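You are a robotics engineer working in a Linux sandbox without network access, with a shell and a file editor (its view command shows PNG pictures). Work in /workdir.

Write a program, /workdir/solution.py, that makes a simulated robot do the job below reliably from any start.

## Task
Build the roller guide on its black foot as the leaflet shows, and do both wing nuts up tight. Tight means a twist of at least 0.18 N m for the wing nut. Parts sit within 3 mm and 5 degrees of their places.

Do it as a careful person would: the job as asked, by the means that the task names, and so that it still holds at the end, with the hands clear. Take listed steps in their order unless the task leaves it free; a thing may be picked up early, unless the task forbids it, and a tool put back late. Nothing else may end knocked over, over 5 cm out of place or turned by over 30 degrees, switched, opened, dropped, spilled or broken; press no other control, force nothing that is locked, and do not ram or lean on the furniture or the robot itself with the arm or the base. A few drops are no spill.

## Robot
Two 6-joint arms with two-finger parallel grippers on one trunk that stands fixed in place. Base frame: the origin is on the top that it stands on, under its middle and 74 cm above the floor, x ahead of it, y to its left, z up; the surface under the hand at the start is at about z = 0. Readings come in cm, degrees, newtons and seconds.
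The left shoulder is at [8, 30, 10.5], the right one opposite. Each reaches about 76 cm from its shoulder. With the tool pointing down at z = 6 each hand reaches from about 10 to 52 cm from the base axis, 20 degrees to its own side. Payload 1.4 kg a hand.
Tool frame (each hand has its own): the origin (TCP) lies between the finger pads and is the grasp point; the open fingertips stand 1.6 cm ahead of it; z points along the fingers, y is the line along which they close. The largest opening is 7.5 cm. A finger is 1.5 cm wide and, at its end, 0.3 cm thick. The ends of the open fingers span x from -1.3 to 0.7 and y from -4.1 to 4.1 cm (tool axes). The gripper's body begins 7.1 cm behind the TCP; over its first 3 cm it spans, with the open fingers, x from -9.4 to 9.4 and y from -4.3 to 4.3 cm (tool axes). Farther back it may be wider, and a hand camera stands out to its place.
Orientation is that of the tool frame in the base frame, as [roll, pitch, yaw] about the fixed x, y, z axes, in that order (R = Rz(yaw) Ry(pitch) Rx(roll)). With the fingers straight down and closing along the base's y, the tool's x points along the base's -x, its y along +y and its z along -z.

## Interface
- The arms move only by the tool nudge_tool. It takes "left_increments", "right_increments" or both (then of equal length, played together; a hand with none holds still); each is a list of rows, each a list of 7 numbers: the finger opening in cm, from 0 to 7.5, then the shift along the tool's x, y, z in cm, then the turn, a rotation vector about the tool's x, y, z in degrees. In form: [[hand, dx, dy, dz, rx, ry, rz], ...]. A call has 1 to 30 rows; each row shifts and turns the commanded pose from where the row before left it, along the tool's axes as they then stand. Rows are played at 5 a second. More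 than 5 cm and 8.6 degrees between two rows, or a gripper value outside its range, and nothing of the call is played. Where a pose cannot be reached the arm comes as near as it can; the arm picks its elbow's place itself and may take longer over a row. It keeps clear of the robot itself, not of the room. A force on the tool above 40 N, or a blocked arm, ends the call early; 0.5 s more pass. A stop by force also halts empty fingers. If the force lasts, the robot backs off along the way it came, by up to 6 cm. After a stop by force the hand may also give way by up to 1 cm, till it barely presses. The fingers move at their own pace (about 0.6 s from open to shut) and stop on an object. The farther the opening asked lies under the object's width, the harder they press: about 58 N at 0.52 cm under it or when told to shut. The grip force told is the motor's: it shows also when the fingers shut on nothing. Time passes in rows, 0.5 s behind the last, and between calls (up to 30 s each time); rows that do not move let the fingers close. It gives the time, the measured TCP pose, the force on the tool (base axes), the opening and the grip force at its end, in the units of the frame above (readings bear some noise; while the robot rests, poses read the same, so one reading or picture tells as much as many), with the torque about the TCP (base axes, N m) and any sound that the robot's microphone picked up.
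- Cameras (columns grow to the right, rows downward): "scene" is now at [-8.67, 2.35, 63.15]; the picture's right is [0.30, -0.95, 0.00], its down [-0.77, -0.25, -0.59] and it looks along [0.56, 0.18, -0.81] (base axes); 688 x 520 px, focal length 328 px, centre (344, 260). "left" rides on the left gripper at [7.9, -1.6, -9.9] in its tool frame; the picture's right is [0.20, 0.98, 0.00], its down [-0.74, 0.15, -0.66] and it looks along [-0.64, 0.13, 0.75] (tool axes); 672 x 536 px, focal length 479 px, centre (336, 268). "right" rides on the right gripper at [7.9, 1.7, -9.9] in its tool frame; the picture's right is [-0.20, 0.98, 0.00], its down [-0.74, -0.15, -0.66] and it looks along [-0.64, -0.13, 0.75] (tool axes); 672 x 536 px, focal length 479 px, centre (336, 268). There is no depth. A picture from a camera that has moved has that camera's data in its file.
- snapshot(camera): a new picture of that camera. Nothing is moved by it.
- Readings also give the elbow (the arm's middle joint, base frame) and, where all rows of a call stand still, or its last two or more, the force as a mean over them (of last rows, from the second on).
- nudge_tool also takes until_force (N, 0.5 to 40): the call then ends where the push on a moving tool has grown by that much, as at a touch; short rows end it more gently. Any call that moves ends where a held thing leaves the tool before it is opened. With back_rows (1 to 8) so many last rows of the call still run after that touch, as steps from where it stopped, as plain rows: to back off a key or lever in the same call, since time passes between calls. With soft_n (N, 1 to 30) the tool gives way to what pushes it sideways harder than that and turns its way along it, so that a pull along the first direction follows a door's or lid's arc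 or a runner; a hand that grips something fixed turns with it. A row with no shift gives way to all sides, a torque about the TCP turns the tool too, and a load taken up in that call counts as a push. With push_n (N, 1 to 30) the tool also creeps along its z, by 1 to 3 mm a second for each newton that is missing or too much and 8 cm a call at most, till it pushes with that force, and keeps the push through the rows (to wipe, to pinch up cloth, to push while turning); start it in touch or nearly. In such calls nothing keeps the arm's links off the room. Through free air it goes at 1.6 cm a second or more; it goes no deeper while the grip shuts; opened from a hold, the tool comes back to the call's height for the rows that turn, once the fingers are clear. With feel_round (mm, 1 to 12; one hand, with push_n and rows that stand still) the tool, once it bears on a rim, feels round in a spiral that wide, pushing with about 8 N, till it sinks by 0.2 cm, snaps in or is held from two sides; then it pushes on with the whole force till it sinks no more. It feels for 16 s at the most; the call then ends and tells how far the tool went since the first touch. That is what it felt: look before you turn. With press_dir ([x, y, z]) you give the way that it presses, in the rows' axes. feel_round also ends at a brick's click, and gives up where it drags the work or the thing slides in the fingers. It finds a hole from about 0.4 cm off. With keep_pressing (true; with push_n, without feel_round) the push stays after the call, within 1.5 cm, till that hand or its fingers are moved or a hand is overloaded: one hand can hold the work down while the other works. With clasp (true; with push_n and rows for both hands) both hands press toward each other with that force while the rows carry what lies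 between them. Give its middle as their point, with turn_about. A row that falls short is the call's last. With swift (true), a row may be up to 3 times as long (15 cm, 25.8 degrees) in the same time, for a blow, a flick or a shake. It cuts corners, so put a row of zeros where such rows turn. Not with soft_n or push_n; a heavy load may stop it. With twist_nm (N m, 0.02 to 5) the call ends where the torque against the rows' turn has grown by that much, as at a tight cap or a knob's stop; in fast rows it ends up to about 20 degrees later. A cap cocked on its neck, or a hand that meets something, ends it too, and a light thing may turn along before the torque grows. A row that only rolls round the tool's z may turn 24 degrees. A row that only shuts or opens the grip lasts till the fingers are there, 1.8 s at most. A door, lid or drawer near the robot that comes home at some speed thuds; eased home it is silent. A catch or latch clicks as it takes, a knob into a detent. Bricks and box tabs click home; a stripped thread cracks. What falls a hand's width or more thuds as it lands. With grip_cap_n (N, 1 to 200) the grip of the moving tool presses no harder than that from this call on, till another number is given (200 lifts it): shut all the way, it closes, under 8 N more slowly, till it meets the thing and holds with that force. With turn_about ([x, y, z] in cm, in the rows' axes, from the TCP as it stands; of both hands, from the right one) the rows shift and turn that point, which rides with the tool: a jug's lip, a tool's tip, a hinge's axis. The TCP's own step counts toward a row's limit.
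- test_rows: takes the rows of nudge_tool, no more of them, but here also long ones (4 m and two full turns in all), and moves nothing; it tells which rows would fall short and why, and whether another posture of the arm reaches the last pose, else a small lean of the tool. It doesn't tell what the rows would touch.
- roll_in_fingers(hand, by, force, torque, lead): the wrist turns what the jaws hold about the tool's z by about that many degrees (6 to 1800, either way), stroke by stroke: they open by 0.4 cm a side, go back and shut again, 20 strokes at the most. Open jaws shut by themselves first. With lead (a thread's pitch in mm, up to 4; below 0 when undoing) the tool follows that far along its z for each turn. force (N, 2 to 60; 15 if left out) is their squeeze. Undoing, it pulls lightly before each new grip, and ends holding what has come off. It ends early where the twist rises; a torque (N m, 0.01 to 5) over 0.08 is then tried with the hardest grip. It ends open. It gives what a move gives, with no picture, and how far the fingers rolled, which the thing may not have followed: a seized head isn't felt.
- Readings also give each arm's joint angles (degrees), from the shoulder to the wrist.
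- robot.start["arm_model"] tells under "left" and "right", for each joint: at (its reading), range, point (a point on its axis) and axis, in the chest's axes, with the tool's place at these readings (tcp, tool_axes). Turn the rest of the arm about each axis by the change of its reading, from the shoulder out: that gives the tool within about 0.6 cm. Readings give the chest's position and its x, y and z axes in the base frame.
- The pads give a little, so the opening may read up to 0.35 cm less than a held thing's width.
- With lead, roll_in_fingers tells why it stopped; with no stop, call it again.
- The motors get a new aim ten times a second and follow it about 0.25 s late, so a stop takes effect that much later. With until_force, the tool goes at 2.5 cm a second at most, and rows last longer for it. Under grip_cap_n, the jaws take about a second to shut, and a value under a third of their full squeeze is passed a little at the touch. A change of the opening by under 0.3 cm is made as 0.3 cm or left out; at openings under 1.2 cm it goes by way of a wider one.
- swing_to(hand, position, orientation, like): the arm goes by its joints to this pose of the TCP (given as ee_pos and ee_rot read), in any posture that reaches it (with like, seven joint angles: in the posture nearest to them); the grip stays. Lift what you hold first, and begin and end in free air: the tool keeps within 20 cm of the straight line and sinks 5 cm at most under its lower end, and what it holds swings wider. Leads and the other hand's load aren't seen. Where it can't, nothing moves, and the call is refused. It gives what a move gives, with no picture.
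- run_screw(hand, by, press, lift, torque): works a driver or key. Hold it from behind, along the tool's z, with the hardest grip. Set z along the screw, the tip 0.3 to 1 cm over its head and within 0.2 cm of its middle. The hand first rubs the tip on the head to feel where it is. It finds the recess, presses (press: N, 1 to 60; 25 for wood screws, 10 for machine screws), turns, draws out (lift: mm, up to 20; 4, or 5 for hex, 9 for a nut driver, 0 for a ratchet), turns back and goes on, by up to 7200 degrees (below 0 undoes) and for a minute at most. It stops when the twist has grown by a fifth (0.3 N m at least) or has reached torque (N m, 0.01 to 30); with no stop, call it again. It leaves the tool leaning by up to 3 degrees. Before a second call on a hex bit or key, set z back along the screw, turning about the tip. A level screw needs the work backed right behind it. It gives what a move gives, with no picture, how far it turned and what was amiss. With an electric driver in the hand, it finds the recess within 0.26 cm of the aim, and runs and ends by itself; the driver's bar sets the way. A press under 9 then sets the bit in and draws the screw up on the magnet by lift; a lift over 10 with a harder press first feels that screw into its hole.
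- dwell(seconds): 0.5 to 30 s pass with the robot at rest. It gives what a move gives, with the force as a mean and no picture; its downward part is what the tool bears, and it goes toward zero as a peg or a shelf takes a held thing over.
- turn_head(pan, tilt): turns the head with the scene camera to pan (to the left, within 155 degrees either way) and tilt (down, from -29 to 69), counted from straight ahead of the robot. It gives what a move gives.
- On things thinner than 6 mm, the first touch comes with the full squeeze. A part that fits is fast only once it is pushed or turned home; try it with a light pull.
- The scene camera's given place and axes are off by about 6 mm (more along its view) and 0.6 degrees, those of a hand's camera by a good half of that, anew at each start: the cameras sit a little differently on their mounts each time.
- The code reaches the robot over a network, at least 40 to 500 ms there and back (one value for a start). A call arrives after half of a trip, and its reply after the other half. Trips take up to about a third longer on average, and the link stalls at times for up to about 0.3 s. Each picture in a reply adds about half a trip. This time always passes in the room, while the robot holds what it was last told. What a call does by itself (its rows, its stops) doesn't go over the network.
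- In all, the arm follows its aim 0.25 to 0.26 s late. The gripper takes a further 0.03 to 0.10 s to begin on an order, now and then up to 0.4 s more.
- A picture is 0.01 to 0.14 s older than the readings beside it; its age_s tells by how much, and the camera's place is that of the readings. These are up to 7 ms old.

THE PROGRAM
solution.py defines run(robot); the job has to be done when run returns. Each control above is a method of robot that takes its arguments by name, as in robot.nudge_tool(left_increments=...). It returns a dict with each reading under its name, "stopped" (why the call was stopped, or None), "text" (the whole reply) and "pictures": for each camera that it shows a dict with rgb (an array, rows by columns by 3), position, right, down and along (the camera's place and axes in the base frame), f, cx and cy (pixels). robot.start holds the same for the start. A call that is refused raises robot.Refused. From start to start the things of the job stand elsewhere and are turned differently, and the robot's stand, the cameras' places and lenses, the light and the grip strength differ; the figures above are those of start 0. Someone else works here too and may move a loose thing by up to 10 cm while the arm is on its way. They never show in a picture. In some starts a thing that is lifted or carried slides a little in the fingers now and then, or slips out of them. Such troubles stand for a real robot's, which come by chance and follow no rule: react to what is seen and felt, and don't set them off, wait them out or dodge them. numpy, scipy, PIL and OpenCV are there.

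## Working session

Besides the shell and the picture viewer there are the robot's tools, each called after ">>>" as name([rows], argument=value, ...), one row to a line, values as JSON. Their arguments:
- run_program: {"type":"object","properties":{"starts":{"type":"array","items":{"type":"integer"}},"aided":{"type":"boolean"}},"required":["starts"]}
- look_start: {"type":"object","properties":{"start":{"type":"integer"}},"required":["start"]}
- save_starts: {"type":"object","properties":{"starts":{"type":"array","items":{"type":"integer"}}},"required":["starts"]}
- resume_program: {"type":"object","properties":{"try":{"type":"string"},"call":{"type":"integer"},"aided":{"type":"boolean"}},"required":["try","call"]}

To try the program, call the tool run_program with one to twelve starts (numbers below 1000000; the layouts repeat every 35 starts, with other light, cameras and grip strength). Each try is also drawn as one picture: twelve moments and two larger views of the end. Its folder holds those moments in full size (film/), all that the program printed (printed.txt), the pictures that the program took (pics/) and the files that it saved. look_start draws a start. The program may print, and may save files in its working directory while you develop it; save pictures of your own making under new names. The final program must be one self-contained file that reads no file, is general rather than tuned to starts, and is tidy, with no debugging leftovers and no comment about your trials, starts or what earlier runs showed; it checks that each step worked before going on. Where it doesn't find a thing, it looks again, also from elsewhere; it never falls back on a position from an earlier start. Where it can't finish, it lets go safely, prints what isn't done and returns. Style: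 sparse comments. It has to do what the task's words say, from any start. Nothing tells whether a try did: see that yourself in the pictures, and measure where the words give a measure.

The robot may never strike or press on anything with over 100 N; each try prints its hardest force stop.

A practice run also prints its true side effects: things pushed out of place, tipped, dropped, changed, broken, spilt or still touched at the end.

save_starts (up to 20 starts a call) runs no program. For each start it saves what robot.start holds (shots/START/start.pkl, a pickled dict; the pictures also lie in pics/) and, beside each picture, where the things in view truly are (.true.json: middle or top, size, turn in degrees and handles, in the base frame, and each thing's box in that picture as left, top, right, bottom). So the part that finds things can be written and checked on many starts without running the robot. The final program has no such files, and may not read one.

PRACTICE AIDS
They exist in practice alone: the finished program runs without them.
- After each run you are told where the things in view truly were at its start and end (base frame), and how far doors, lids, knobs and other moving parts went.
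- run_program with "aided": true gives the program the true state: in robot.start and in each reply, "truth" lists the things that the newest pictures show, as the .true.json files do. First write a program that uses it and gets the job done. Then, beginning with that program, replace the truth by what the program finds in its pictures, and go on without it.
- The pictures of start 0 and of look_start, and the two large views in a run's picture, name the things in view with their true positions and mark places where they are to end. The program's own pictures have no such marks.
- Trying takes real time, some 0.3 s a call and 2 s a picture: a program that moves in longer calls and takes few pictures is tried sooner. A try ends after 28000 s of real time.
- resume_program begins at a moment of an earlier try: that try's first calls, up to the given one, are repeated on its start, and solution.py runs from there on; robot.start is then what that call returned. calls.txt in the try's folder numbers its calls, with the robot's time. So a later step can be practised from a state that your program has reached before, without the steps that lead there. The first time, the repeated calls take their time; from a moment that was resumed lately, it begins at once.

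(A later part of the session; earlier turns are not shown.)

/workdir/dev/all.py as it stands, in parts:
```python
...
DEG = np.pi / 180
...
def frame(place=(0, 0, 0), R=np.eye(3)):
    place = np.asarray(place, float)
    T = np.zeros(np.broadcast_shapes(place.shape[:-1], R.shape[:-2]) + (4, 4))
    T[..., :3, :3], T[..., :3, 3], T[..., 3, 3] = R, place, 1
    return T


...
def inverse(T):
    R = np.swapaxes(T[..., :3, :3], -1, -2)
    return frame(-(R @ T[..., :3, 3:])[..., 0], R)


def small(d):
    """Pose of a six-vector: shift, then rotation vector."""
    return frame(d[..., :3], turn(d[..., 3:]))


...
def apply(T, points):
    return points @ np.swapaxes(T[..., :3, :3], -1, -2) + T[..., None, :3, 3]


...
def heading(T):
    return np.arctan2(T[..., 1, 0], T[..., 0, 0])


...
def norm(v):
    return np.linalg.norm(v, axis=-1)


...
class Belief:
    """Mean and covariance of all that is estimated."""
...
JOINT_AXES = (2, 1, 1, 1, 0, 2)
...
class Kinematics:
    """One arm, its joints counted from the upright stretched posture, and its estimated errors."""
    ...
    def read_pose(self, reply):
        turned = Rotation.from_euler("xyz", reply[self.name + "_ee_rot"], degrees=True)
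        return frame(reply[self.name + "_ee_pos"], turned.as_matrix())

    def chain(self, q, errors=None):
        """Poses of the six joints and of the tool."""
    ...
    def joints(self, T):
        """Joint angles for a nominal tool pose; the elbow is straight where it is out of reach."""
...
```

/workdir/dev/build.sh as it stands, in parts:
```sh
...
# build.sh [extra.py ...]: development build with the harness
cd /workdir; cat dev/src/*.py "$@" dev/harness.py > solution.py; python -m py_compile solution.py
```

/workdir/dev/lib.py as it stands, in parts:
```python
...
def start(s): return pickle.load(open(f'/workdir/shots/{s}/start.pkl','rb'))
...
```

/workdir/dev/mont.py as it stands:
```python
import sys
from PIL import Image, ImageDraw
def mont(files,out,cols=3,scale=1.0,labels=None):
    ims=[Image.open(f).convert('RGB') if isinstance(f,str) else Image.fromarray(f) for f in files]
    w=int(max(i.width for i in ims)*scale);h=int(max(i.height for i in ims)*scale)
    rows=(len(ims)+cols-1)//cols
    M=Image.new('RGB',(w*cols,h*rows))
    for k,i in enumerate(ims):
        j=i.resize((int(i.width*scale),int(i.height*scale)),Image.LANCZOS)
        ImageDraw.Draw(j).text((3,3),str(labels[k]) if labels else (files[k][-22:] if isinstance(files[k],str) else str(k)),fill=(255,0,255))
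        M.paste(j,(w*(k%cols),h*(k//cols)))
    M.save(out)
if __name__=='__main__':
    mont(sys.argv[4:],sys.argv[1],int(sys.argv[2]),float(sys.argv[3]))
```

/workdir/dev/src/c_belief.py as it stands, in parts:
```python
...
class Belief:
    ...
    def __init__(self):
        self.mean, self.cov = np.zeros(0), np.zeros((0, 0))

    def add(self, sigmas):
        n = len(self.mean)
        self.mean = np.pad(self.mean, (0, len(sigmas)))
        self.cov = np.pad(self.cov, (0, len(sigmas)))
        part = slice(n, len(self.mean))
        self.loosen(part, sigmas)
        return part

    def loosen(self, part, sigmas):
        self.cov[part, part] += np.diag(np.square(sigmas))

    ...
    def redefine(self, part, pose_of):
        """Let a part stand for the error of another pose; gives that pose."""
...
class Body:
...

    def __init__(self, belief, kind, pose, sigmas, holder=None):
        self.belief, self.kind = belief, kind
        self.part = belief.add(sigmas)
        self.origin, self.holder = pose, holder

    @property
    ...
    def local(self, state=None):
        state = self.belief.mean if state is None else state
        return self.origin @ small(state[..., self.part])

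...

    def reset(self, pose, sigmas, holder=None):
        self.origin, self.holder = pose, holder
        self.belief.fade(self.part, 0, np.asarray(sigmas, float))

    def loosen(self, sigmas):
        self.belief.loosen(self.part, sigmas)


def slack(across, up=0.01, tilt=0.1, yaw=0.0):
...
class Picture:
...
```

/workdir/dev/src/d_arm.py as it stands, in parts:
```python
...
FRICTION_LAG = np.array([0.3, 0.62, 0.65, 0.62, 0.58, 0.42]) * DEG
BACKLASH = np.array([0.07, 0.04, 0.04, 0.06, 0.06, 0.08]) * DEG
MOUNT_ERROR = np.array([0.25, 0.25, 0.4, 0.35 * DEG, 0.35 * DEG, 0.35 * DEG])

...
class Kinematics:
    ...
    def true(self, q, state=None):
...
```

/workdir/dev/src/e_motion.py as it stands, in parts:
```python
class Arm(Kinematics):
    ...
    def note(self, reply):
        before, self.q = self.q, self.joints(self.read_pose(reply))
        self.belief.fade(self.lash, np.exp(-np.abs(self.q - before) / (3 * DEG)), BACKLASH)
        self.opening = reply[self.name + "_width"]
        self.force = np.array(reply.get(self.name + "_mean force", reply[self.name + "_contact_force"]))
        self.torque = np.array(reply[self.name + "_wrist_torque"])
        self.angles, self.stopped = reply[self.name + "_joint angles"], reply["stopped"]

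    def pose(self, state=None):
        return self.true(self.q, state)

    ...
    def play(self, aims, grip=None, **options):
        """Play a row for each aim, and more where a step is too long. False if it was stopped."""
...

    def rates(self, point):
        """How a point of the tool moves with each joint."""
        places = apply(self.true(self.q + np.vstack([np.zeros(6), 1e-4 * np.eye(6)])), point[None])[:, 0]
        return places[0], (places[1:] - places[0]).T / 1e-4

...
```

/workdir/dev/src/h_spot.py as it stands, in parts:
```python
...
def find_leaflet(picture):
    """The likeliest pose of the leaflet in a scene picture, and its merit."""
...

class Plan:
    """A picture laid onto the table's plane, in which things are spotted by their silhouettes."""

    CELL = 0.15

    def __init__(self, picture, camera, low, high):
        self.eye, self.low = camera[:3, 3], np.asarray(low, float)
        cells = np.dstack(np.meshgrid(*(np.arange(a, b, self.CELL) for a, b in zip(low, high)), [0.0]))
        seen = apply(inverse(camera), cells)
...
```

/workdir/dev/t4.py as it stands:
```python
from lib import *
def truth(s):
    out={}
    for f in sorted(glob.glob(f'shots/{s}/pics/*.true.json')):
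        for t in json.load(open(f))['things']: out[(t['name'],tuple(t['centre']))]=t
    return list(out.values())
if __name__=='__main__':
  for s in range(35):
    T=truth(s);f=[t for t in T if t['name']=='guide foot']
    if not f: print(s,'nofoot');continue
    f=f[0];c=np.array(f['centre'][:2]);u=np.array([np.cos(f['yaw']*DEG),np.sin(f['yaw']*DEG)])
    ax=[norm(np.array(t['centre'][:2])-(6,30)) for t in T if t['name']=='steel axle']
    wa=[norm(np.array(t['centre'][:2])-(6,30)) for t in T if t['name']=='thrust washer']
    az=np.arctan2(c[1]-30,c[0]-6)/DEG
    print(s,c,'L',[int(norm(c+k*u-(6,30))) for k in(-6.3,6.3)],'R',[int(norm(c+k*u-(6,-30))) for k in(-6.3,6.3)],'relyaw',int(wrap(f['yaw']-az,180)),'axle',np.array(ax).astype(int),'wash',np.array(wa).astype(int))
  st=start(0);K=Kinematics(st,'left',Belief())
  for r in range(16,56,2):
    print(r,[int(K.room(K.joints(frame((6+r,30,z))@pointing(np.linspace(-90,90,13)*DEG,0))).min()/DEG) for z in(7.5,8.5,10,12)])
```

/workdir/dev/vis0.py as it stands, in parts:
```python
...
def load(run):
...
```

>>> run_program(starts=[0,10,21,28], aided=true)

```text
start 0: the program ran to its end; ended at 25 s after 11 calls; force stops 0; side effects: none; picture: runs/018_start0/film.png
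truly, at the start (base frame, cm): guide foot middle [40.3, 23.3, 3.4], turned -135.0 degrees; steel axle middle [75.5, 34.0, 3.1], turned -140.0 degrees; guide roller middle [31.9, -16.1, 1.3], turned 147.0 degrees; steel axle middle [72.0, 31.2, 3.1], turned -140.0 degrees; thrust washer middle [53.9, 38.8, 1.9], turned -131.0 degrees; bronze bush middle [31.3, 27.6, 1.4], turned -86.0 degrees; guide roller middle [23.0, -7.2, 1.3], turned -165.0 degrees; steel axle middle [68.6, 28.3, 3.1], turned -140.0 degrees; thrust washer middle [50.6, 35.0, 1.9], turned -131.0 degrees; bronze bush middle [63.6, 33.3, 0.7], turned -131.0 degrees; guide roller middle [32.1, -1.3, 1.3], turned -90.0 degrees; top rail middle [23.5, 34.5, 0.6], turned 4.0 degrees; spacer middle [46.3, 14.6, 1.6], turned -37.0 degrees; spacer middle [51.2, 20.8, 1.6], turned -23.0 degrees; wing nut middle [13.5, 1.6, 0.9], turned -50.0 degrees; wing nut middle [46.2, 1.8, 0.9], turned 166.0 degrees
truly, at the end (base frame, cm): guide foot middle [40.3, 23.3, 3.4], turned -135.0 degrees; guide roller middle [31.9, -16.1, 1.3], turned 147.0 degrees; thrust washer middle [53.9, 38.8, 1.9], turned -131.0 degrees; bronze bush middle [31.3, 27.6, 1.4], turned -86.0 degrees; guide roller middle [23.0, -7.2, 1.3], turned -165.0 degrees; steel axle middle [68.6, 28.3, 3.1], turned -140.0 degrees; thrust washer middle [50.6, 35.0, 1.9], turned -131.0 degrees; bronze bush middle [63.6, 33.3, 0.7], turned -131.0 degrees; guide roller middle [32.1, -1.3, 1.3], turned -90.0 degrees; top rail middle [23.5, 34.5, 0.6], turned 4.0 degrees; spacer middle [46.3, 14.6, 1.6], turned -37.0 degrees; spacer middle [51.2, 20.8, 1.6], turned -23.0 degrees; wing nut middle [13.5, 1.6, 0.9], turned -50.0 degrees; wing nut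 middle [46.2, 1.8, 0.9], turned 166.0 degrees
 11   25 cpu 0.13

start 10: the program ran to its end; ended at 23 s after 12 calls; force stops 0; side effects: none; picture: runs/018_start10/film.png
truly, at the start (base frame, cm): guide foot middle [19.6, 10.4, 3.4], turned -146.0 degrees; steel axle middle [53.7, 14.0, 3.1], turned -146.0 degrees; thrust washer middle [43.6, 27.4, 1.9], turned -132.0 degrees; bronze bush middle [26.2, 35.0, 1.4], turned -123.0 degrees; guide roller middle [43.0, -1.2, 1.3], turned -74.0 degrees; thrust washer middle [40.3, 23.7, 1.9], turned -132.0 degrees; bronze bush middle [28.3, -1.1, 1.4], turned 146.0 degrees; guide roller middle [33.9, 6.1, 1.3], turned -87.0 degrees; thrust washer middle [36.9, 20.0, 1.9], turned -132.0 degrees; bronze bush middle [50.7, 29.0, 1.4], turned 28.0 degrees; guide roller middle [11.6, -9.3, 1.3], turned 47.0 degrees; top rail middle [23.2, -32.7, 0.6], turned 166.0 degrees; spacer middle [26.4, -20.2, 1.6], turned -29.0 degrees; spacer middle [37.0, -13.7, 1.6], turned -142.0 degrees; wing nut middle [22.7, 0.9, 0.9], turned -95.0 degrees; wing nut middle [-9.0, -11.9, 0.9], turned 58.0 degrees
truly, at the end (base frame, cm): guide foot middle [19.6, 10.4, 3.4], turned -146.0 degrees; steel axle middle [53.7, 14.0, 3.1], turned -146.0 degrees; thrust washer middle [43.6, 27.4, 1.9], turned -132.0 degrees; bronze bush middle [26.2, 35.0, 1.4], turned -123.0 degrees; guide roller middle [43.0, -1.2, 1.3], turned -74.0 degrees; steel axle middle [50.0, 11.4, 3.1], turned -146.0 degrees; thrust washer middle [40.3, 23.7, 1.9], turned -132.0 degrees; bronze bush middle [28.3, -1.1, 1.4], turned 146.0 degrees; guide roller middle [33.9, 6.1, 1.3], turned -87.0 degrees; steel axle middle [46.3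, 8.9, 3.1], turned -146.0 degrees; thrust washer middle [36.9, 20.0, 1.9], turned -132.0 degrees; bronze bush middle [50.7, 29.0, 1.4], turned 28.0 degrees; guide roller middle [11.6, -9.3, 1.3], turned 47.0 degrees; top rail middle [23.2, -32.7, 0.6], turned 166.0 degrees; spacer middle [26.4, -20.2, 1.6], turned -29.0 degrees; spacer middle [37.0, -13.7, 1.6], turned -142.0 degrees
 12   22 cpu 0.12

start 21: the program ran to its end; ended at 22 s after 12 calls; force stops 0; side effects: none; picture: runs/018_start21/film.png
truly, at the start (base frame, cm): guide foot middle [18.9, 22.6, 3.4], turned 92.0 degrees; steel axle middle [44.7, 34.2, 3.1], turned -86.0 degrees; thrust washer middle [30.5, 34.2, 1.9], turned -97.0 degrees; guide roller middle [28.5, -24.2, 1.3], turned 147.0 degrees; steel axle middle [45.1, 29.7, 3.1], turned -86.0 degrees; thrust washer middle [29.9, 29.2, 1.9], turned -97.0 degrees; bronze bush middle [41.1, 29.6, 0.7], turned 82.0 degrees; guide roller middle [28.6, -15.6, 1.3], turned 123.0 degrees; steel axle middle [45.4, 25.2, 3.1], turned -86.0 degrees; thrust washer middle [29.3, 24.2, 1.9], turned -97.0 degrees; bronze bush middle [35.1, 29.2, 2.2], turned -110.0 degrees; guide roller middle [30.3, -2.2, 1.3], turned 144.0 degrees; top rail middle [41.6, 8.6, 0.6], turned 121.0 degrees; spacer middle [25.1, 1.9, 1.6], turned -58.0 degrees; spacer middle [45.5, -12.5, 1.6], turned 95.0 degrees; wing nut middle [43.8, -5.0, 0.9], turned 98.0 degrees
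truly, at the end (base frame, cm): guide foot middle [18.9, 22.6, 3.4], turned 92.0 degrees; steel axle middle [44.7, 34.2, 3.1], turned -86.0 degrees; guide roller middle [28.5, -24.2, 1.3], turned 147.0 degrees; steel axle middle [45.1, 29.7, 3.1], turned -86.0 degrees; bronze bush middle [41.1, 29.6, 0.7], turned 82.0 degrees; guide roller middle [28.6, -15.6, 1.3], turned 123.0 degrees; steel axle middle [45.4, 25.2, 3.1], turned -86.0 degrees; thrust washer middle [29.3, 24.2, 1.9], turned -97.0 degrees; bronze bush middle [35.1, 29.2, 2.2], turned -110.0 degrees; guide roller middle [30.3, -2.2, 1.3], turned 144.0 degrees; top rail middle [41.6, 8.6, 0.6], turned 121.0 degrees; spacer middle [25.1, 1.9, 1.6], turned -58.0 degrees; spacer middle [45.5, -12.5, 1.6], turned 95.0 degrees; wing nut middle [43.8, -5.0, 0.9], turned 98.0 degrees; wing nut middle [52.4, -18.8, 0.9], turned 28.0 degrees
 12   22 cpu 0.14

start 28: the program ran to its end; ended at 26 s after 12 calls; force stops 0; side effects: none; picture: runs/018_start28/film.png
truly, at the start (base frame, cm): guide foot middle [49.7, 14.1, 3.4], turned -53.0 degrees; steel axle middle [70.7, 26.8, 3.1], turned -137.0 degrees; thrust washer middle [58.8, 41.0, 1.9], turned -152.0 degrees; bronze bush middle [39.9, 11.3, 1.4], turned -151.0 degrees; guide roller middle [41.3, 27.3, 1.3], turned 34.0 degrees; steel axle middle [67.4, 23.7, 3.1], turned -137.0 degrees; thrust washer middle [54.4, 38.7, 1.9], turned -152.0 degrees; bronze bush middle [65.9, 31.9, 1.4], turned 146.0 degrees; guide roller middle [20.3, 2.0, 1.3], turned 54.0 degrees; steel axle middle [64.1, 20.6, 3.1], turned -137.0 degrees; thrust washer middle [49.9, 36.3, 1.9], turned -152.0 degrees; bronze bush middle [36.0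, 45.6, 1.4], turned -26.0 degrees; guide roller middle [45.9, 5.5, 1.3], turned -147.0 degrees; top rail middle [37.9, -19.0, 0.6], turned 2.0 degrees; spacer middle [26.8, 18.2, 1.6], turned -45.0 degrees; spacer middle [15.8, -21.9, 1.6], turned -154.0 degrees
truly, at the end (base frame, cm): guide foot middle [49.7, 14.1, 3.4], turned -53.0 degrees; steel axle middle [70.7, 26.8, 3.1], turned -137.0 degrees; thrust washer middle [58.8, 41.0, 1.9], turned -152.0 degrees; bronze bush middle [39.9, 11.3, 1.4], turned -151.0 degrees; guide roller middle [41.3, 27.3, 1.3], turned 34.0 degrees; steel axle middle [67.4, 23.7, 3.1], turned -137.0 degrees; thrust washer middle [54.4, 38.7, 1.9], turned -152.0 degrees; bronze bush middle [65.9, 31.9, 1.4], turned 146.0 degrees; guide roller middle [20.3, 2.0, 1.3], turned 54.0 degrees; thrust washer middle [49.9, 36.3, 1.9], turned -152.0 degrees; guide roller middle [45.9, 5.5, 1.3], turned -147.0 degrees; top rail middle [37.9, -19.0, 0.6], turned 2.0 degrees; spacer middle [26.8, 18.2, 1.6], turned -45.0 degrees; spacer middle [15.8, -21.9, 1.6], turned -154.0 degrees; wing nut middle [30.1, 11.4, 0.9], turned -102.0 degrees; wing nut middle [41.0, -4.6, 0.9], turned -91.0 degrees
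 12   25 cpu 0.13
```

```bash
ls /workdir/runs | tail -5
```

```text
017_start15
018_start0
018_start10
018_start21
018_start28
```

```bash
cd /workdir; for d in runs/018_*; do echo $d; ls -l --time-style=full-iso $d $d/pics | awk '{print $7,$9}' | sort | sed -n '3p;$p' ; done; ls runs/018_start0/pics; cat runs/018_start10/calls.txt; python dev/mont.py v/a.png 3 0.8 $(for s in 0 10; do ls runs/018_start$s/pics/*scene.png | grep -v 000_; done)
```

```text
runs/018_start0
 
20:12:38.440037882 film
runs/018_start10
 
20:12:35.476038008 film
runs/018_start21
 
20:12:34.708038041 film
runs/018_start28
 
20:12:35.384038012 film
000_left.json
000_left.png
000_right.json
000_right.png
000_scene.json
000_scene.png
010_scene.json
010_scene.png
012_scene.json
012_scene.png
014_scene.json
014_scene.png
1 0.8 s swing_to
2 4.7 s nudge_tool
3 8.5 s nudge_tool
4 9.4 s swing_to
5 13.2 s nudge_tool
6 17.1 s nudge_tool
7 18.7 s turn_head
8 18.9 s snapshot
9 20.6 s turn_head
10 20.7 s snapshot
11 22.4 s turn_head
12 22.5 s snapshot
```

View /workdir/v/a.png

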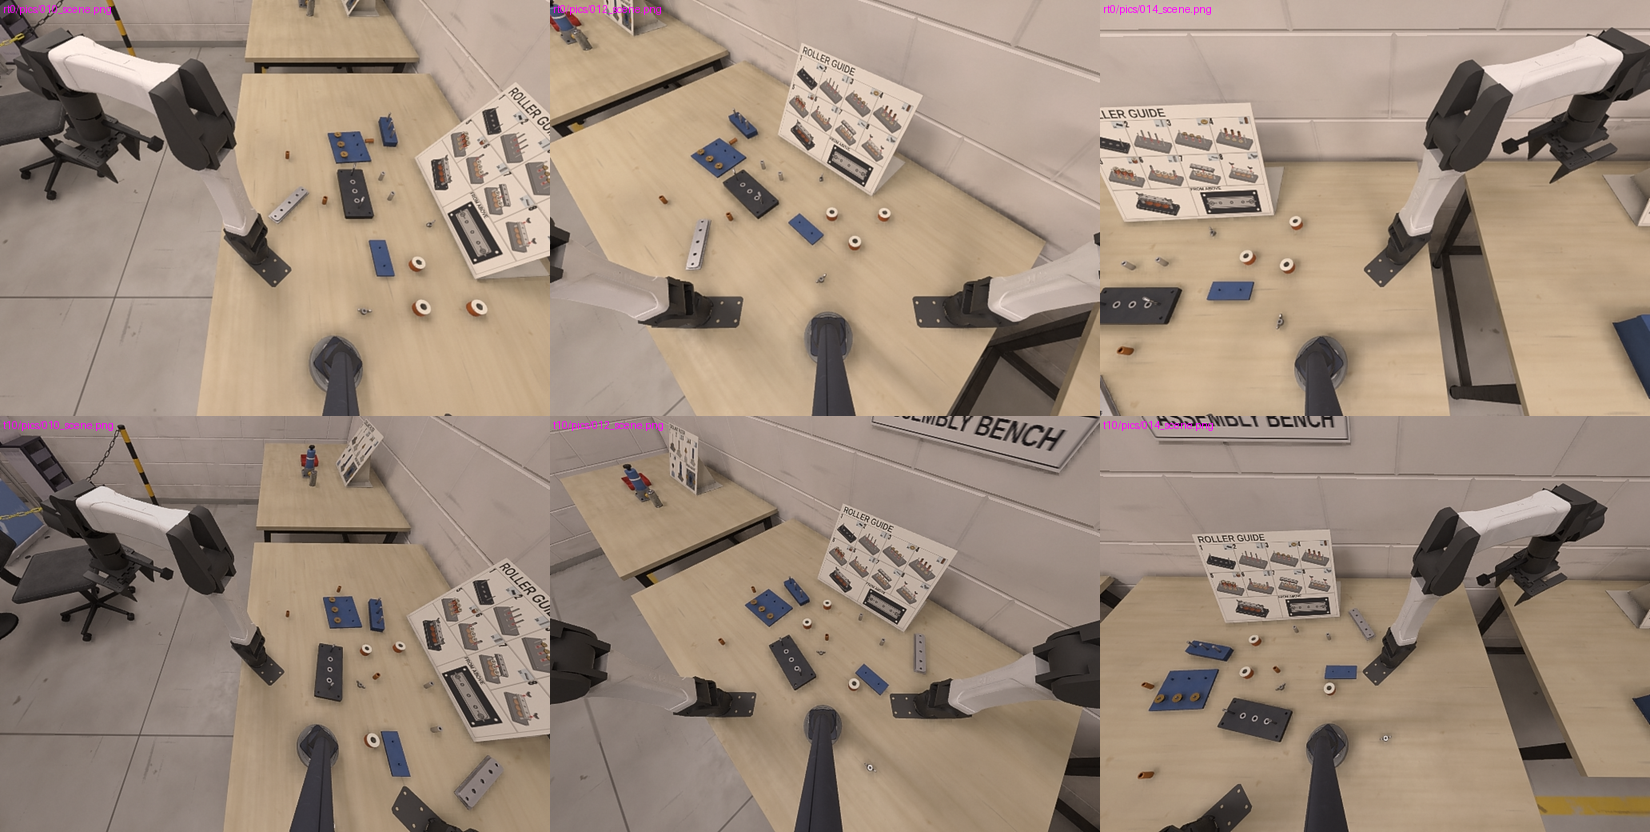

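```bash
cd /workdir
cat > dev/t16.py <<'E'
from lib import *
rows=[]
for run in sorted(glob.glob('runs/01[0-7]_*')):
    L=pickle.load(open(run+'/log.pkl','rb'))
    st=start(15 if run.endswith('15') else int(run.split('start')[1]));K=Kinematics(st,'left',Belief());cmd=None
    for d in L[1:]:
        if 'refused' in d or d['call']=='snapshot':continue
        if d['call']=='swing_to':
            cmd=frame(d['kw']['position'],Rotation.from_euler('xyz',d['kw']['orientation'],degrees=True).as_matrix())
        elif d['call']=='nudge_tool' and cmd is not None and 'left_increments' in d['kw']:
            for r in d['kw']['left_increments']:cmd=cmd@small(np.array(r[1:])*[1,1,1,DEG,DEG,DEG])
        if d.get('stopped') or 'push_n' in d['kw']:cmd=None
        if cmd is None:continue
        q=K.joints(K.read_pose(d));a=K.joints(cmd);ch=K.chain(q);F=np.array(d['left_contact_force']);M=np.array(d['left_wrist_torque'])
        tau=[T[:3,k]@(np.cross((ch[-1][:3,3]-T[:3,3])/100,F)+M) for T,k in zip(ch,JOINT_AXES)]
        rows.append(np.r_[(a-q)/DEG,tau,F,M])
R=np.array(rows);print(len(R))
for j in range(6):
    A=np.c_[R[:,j],np.ones(len(R))];w=np.linalg.lstsq(A,R[:,6+j],rcond=None)[0];print(j,w,np.std(A@w-R[:,6+j]),np.abs(R[:,j]).max())
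print(R[np.argsort(-R[:,14])[:8]].round(2))
E
python dev/t16.py
```

```text
Traceback (most recent call last):
  File "/workdir/dev/t16.py", line 14, in <module>
    q=K.joints(K.read_pose(d));a=K.joints(cmd);ch=K.chain(q);F=np.array(d['left_contact_force']);M=np.array(d['left_wrist_torque'])
               ~~~~~~~~~~~^^^
  File "/workdir/dev/all.py", line 605, in read_pose
    turned = Rotation.from_euler("xyz", reply[self.name + "_ee_rot"], degrees=True)
                                        ~~~~~^^^^^^^^^^^^^^^^^^^^^^^
KeyError: 'left_ee_rot'
```

```bash
cd /workdir; sed -i "s/if 'refused' in d or d\['call'\]=='snapshot':continue/if 'left_ee_rot' not in d:continue/" dev/t16.py; python dev/t16.py
```

```text
229
0 [0.002 0.207] 0.4303694602126103 89.49586709829325
1 [-0.067 -1.312] 1.7008759486345157 49.79231378404651
2 [-0.082 -1.436] 1.7893573073353177 62.55692720899617
3 [-0.191 -0.035] 0.5279282970021056 8.028295555811127
4 [-0.114 -0.009] 0.16959809183551794 13.6289843419672
5 [-0.013 -0.083] 0.1911137660296994 59.71765393799453
[[-0.62  3.42  4.09 -6.15 -0.15  1.42 -0.01 -5.91 -6.03  0.85 -0.2  -0.19  0.5  -0.9  27.8  -0.29  0.16  0.18]
 [-0.74  3.44  4.02 -6.24 -0.36  0.9   0.28 -5.72 -5.85  0.87 -0.2  -0.1   1.5   0.3  27.   -0.18  0.19  0.15]
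 [-0.87  3.53  3.96 -6.2  -0.54  0.67  0.04 -5.77 -5.71  0.96  0.04 -0.16  0.7  -0.6  26.9  -0.1   0.09  0.15]
 [-0.66  3.21  4.28 -6.41 -0.21  1.08  0.16 -5.89 -5.84  0.79 -0.17 -0.12  0.6   0.   26.8  -0.34 -0.01  0.14]
 [-0.36  2.5   4.27 -5.77 -0.5   0.63  0.82 -4.82 -5.34  0.32  0.26 -0.19 -0.5   2.6  23.    0.21  0.09  0.23]
 [-0.51  2.81  3.17 -1.78 -4.07  4.24 -0.09 -4.74 -5.68  0.    0.61 -0.68  1.9  -3.4  22.4  -0.5   0.52  0.62]
 [-0.3   2.8   3.33 -2.21 -3.63  4.56  0.07 -4.56 -5.45  0.17  0.46 -0.73  1.3  -2.9  22.3  -0.48  0.62  0.69]
 [-0.4   3.35  3.28 -4.28  0.08  1.68  0.31 -4.71 -4.4   1.   -0.26 -0.14 -0.8   0.8  22.1  -0.35  0.14  0.15]]
```

```bash
cd /workdir; cat >> dev/t16.py <<'E'
R=R[np.abs(R[:,:6]).max(1)<9];print(len(R))
for j in range(6):
    A=np.c_[R[:,j],np.ones(len(R))];ok=np.ones(len(R),bool)
    for _ in range(4):
        w=np.linalg.lstsq(A[ok],R[ok,6+j],rcond=None)[0];e=A@w-R[:,6+j];ok=np.abs(e)<2.5*np.std(e[ok])
    print(j,w,np.std(e[ok]),ok.sum())
E
python dev/t16.py | tail -7
```

```text
227
0 [-0.669 -0.062] 0.2318485607204105 210
1 [-1.157 -0.38 ] 0.8046115637763153 227
2 [-1.37 -0.15] 0.6514177058375454 221
3 [-0.217 -0.066] 0.5012176751115536 226
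4 [-0.165 -0.029] 0.12517238208923967 223
5 [-0.135  0.012] 0.09219516970916573 218
```

```bash
cd /workdir; cp -r dev/src dev/src_v1; python - <<'E'
import re
def sub(f,a,b,n=1):
    s=open('dev/src/'+f).read();assert s.count(a)>=1,(f,a);open('dev/src/'+f,'w').write(s.replace(a,b) if n==0 else s.replace(a,b,n))
sub('c_belief.py','''        self.mean, self.cov = np.zeros(0), np.zeros((0, 0))

    def add(self, sigmas):
        n = len(self.mean)
        self.mean = np.pad(self.mean, (0, len(sigmas)))
        self.cov = np.pad(self.cov, (0, len(sigmas)))
        part = slice(n, len(self.mean))
        self.loosen(part, sigmas)
        return part
''','''        self.mean, self.cov, self.spare = np.zeros(0), np.zeros((0, 0)), []

    def add(self, sigmas):
        n = len(self.mean)
        self.mean = np.pad(self.mean, (0, len(sigmas)))
        self.cov = np.pad(self.cov, (0, len(sigmas)))
        part = slice(n, len(self.mean))
        self.loosen(part, sigmas)
        return part
''')
sub('c_belief.py','''    def __init__(self, belief, kind, pose, sigmas, holder=None):
        self.belief, self.kind = belief, kind
        self.part = belief.add(sigmas)
        self.origin, self.holder = pose, holder
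''','''    def __init__(self, belief, kind, pose, sigmas, holder=None, trust=0.0):
        self.belief, self.kind, self.trust = belief, kind, trust
        self.part = belief.spare.pop() if belief.spare else belief.add(np.zeros(6))
        self.reset(pose, sigmas, holder)
''')
sub('c_belief.py','''    def reset(self, pose, sigmas, holder=None):''','''    def reframe(self, change):
        """Describe the same thing in another frame in which it looks alike."""
        self.origin = self.belief.redefine(self.part, lambda state: self.local(state) @ change)

    def reset(self, pose, sigmas, holder=None):''')
sub('c_belief.py','''    def loosen(self, sigmas):
        self.belief.loosen(self.part, sigmas)
''','''    def loosen(self, sigmas):
        """Add uncertainty, given along and about the base's axes."""
        self.belief.loosen(self.part, np.sqrt(np.reshape(sigmas, (2, 3)) ** 2 @ self.pose()[:3, :3] ** 2).ravel())
''')
sub('d_arm.py','''MOUNT_ERROR =''','''STIFFNESS = np.array([8000, 8000, 8000, 1000, 1000, 1000])  # N cm for each radian
MOUNT_ERROR =''')
sub('e_motion.py','''        self.angles, self.stopped = reply[self.name + "_joint angles"], reply["stopped"]
''','''        self.angles = reply[self.name + "_joint angles"]
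        self.stopped = reply["stopped"] or next((key for key in reply if "out of reach" in key), None)
''')
s=open('dev/src/e_motion.py').read()
i=s.index('    def rates(self, point):')
s=s[:i]+'''    def rates(self, points):
        """Where points of the tool are, and how they move with each joint."""
        places = apply(self.true(self.q + np.vstack([np.zeros(6), 1e-4 * np.eye(6)])), np.atleast_2d(points))
        return places[0], np.moveaxis(places[1:] - places[0], 0, -1) / 1e-4

    def aim_at(self, points, goals, tolerance):
        """Work the wrist till the shoulder alone would bring points of the tool down on their goals."""
        used = slice(3, 5 if len(points) == 1 else 6)
        for attempt in range(8):
            places, rates = self.rates(points)
            both = np.concatenate([rates, (goals - places)[..., None]], -1)
            both = (both - both[:, :, 1:2] * both[:, 2:] / both[:, 2:, 1:2])[:, :2]
            rates, miss = both[..., :6], both[..., 6]
            if norm(miss).max() < tolerance * (1 + attempt / 8):
                break
            step = np.zeros(6)
            step[used] = np.linalg.lstsq(np.vstack(rates)[:, used], miss.ravel(), rcond=None)[0]
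            step[np.abs(step) * np.linalg.norm(rates, axis=1).max(0) < 0.6 * tolerance] = 0
            run_up, lead = np.sign(step) * DEG, np.sign(step) * FRICTION_LAG
            there = self.q + step.clip(-4 * DEG, 4 * DEG)
            self.play([there - run_up - lead] * 2 + [there - share * run_up + lead for share in (0.6, 0.3, 0.1, 0)])
        return norm(miss).max(), attempt

    def sink(self, point, depth):
        """The path that lowers a point of the tool with the shoulder alone."""
        return self.q + np.outer((0.5, 1), np.eye(6)[1]) * -depth / self.rates(point)[1][0, 2, 1]

    def pushing(self, path, point, force):
        """How far the aims must lie beyond a path for a point of the tool to press down with a force."""
        heights = apply(self.true(path[:, None] + np.vstack([np.zeros(6), 1e-4 * np.eye(6)])), point[None])[..., 0, 2]
        return -force * (heights[:, 1:] - heights[:, :1]) / 1e-4 / STIFFNESS


'''
open('dev/src/e_motion.py','w').write(s)
sub('h_spot.py','class Plan:','class TopView:')
E
grep -n "Plan(" dev/*.py | head; cat > dev/t17.py <<'E'
from t4 import *
for s in range(35):
    st=start(s);p=Picture(st['pictures']['scene']);m,T=find_leaflet(p)
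    C=apply(inverse(T),np.array([t['centre'] for t in truth(s) if t['centre'][2]<5]));B=apply(inverse(T),np.array([[6,30,0],[6,-30,0],[0,0,0.]]))
    print(s,round(m,2),int(heading(T)/DEG),'max x',C[:,0].max().round(0),'y',C[:,1].min().round(0),C[:,1].max().round(0),'bases',B[:,0].round(0))
E
python dev/t17.py
```

```text
dev/t14.py:5:    st=start(s);p=Picture(st['pictures']['scene']);lo=np.array([x-17,y-17]);P=Plan(p,p.pose,lo,lo+34)
dev/t15.py:7:    st=start(s);p=Picture(st['pictures']['scene']);t=time.time();P=Plan(p,p.pose,(-20,-60),(85,80))
0 2.53 -44 max x -3.0 y -30.0 37.0 bases [-54. -12. -37.]
1 2.49 3 max x 0.0 y -38.0 32.0 bases [-47. -51. -55.]
2 2.48 0 max x -5.0 y -39.0 35.0 bases [-48. -48. -54.]
3 2.4 -3 max x -5.0 y -41.0 27.0 bases [-46. -42. -50.]
4 2.76 0 max x -3.0 y -46.0 23.0 bases [-49. -49. -55.]
5 2.51 0 max x -5.0 y -36.0 30.0 bases [-51. -51. -57.]
6 2.45 0 max x -4.0 y -52.0 17.0 bases [-51. -51. -57.]
7 2.3 -4 max x -1.0 y -47.0 13.0 bases [-50. -46. -54.]
8 2.57 3 max x -6.0 y -26.0 47.0 bases [-45. -49. -53.]
9 2.6 -1 max x -8.0 y -41.0 41.0 bases [-49. -47. -54.]
10 2.56 -43 max x -3.0 y -38.0 33.0 bases [-59. -18. -43.]
11 2.49 0 max x 6.0 y -40.0 30.0 bases [-42. -42. -48.]
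12 2.61 3 max x -2.0 y -31.0 42.0 bases [-49. -53. -57.]
13 2.4 4 max x -6.0 y -44.0 30.0 bases [-50. -54. -58.]
14 2.23 -1 max x -10.0 y -54.0 13.0 bases [-51. -49. -56.]
15 2.51 4 max x -5.0 y -45.0 39.0 bases [-49. -53. -57.]
16 2.51 -2 max x 2.0 y -48.0 23.0 bases [-48. -45. -53.]
17 2.33 -4 max x 4.0 y -44.0 36.0 bases [-49. -44. -53.]
18 2.52 0 max x -7.0 y -48.0 35.0 bases [-49. -48. -55.]
19 2.48 -3 max x -7.0 y -37.0 28.0 bases [-52. -48. -56.]
20 2.5 -2 max x -7.0 y -34.0 39.0 bases [-50. -48. -55.]
21 2.39 5 max x -8.0 y -26.0 31.0 bases [-47. -52. -55.]
22 2.24 5 max x -6.0 y -33.0 30.0 bases [-47. -54. -57.]
23 2.25 1 max x 4.0 y -45.0 26.0 bases [-43. -45. -50.]
24 2.46 3 max x -6.0 y -32.0 38.0 bases [-50. -54. -58.]
25 2.78 2 max x -7.0 y -34.0 26.0 bases [-49. -52. -56.]
26 2.2 -5 max x -1.0 y -56.0 20.0 bases [-50. -45. -53.]
27 2.58 -12 max x 9.0 y -51.0 8.0 bases [-51. -38. -51.]
28 2.61 -43 max x -1.0 y -49.0 26.0 bases [-58. -17. -42.]
29 2.62 -2 max x -8.0 y -42.0 27.0 bases [-51. -48. -55.]
30 2.44 -3 max x 0.0 y -52.0 15.0 bases [-51. -48. -56.]
31 2.36 -5 max x -8.0 y -45.0 35.0 bases [-48. -42. -51.]
32 2.68 -45 max x -4.0 y -42.0 34.0 bases [-57. -15. -40.]
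33 2.61 -40 max x -2.0 y -36.0 33.0 bases [-56. -17. -41.]
34 2.27 1 max x -4.0 y -53.0 18.0 bases [-50. -51. -56.]
```

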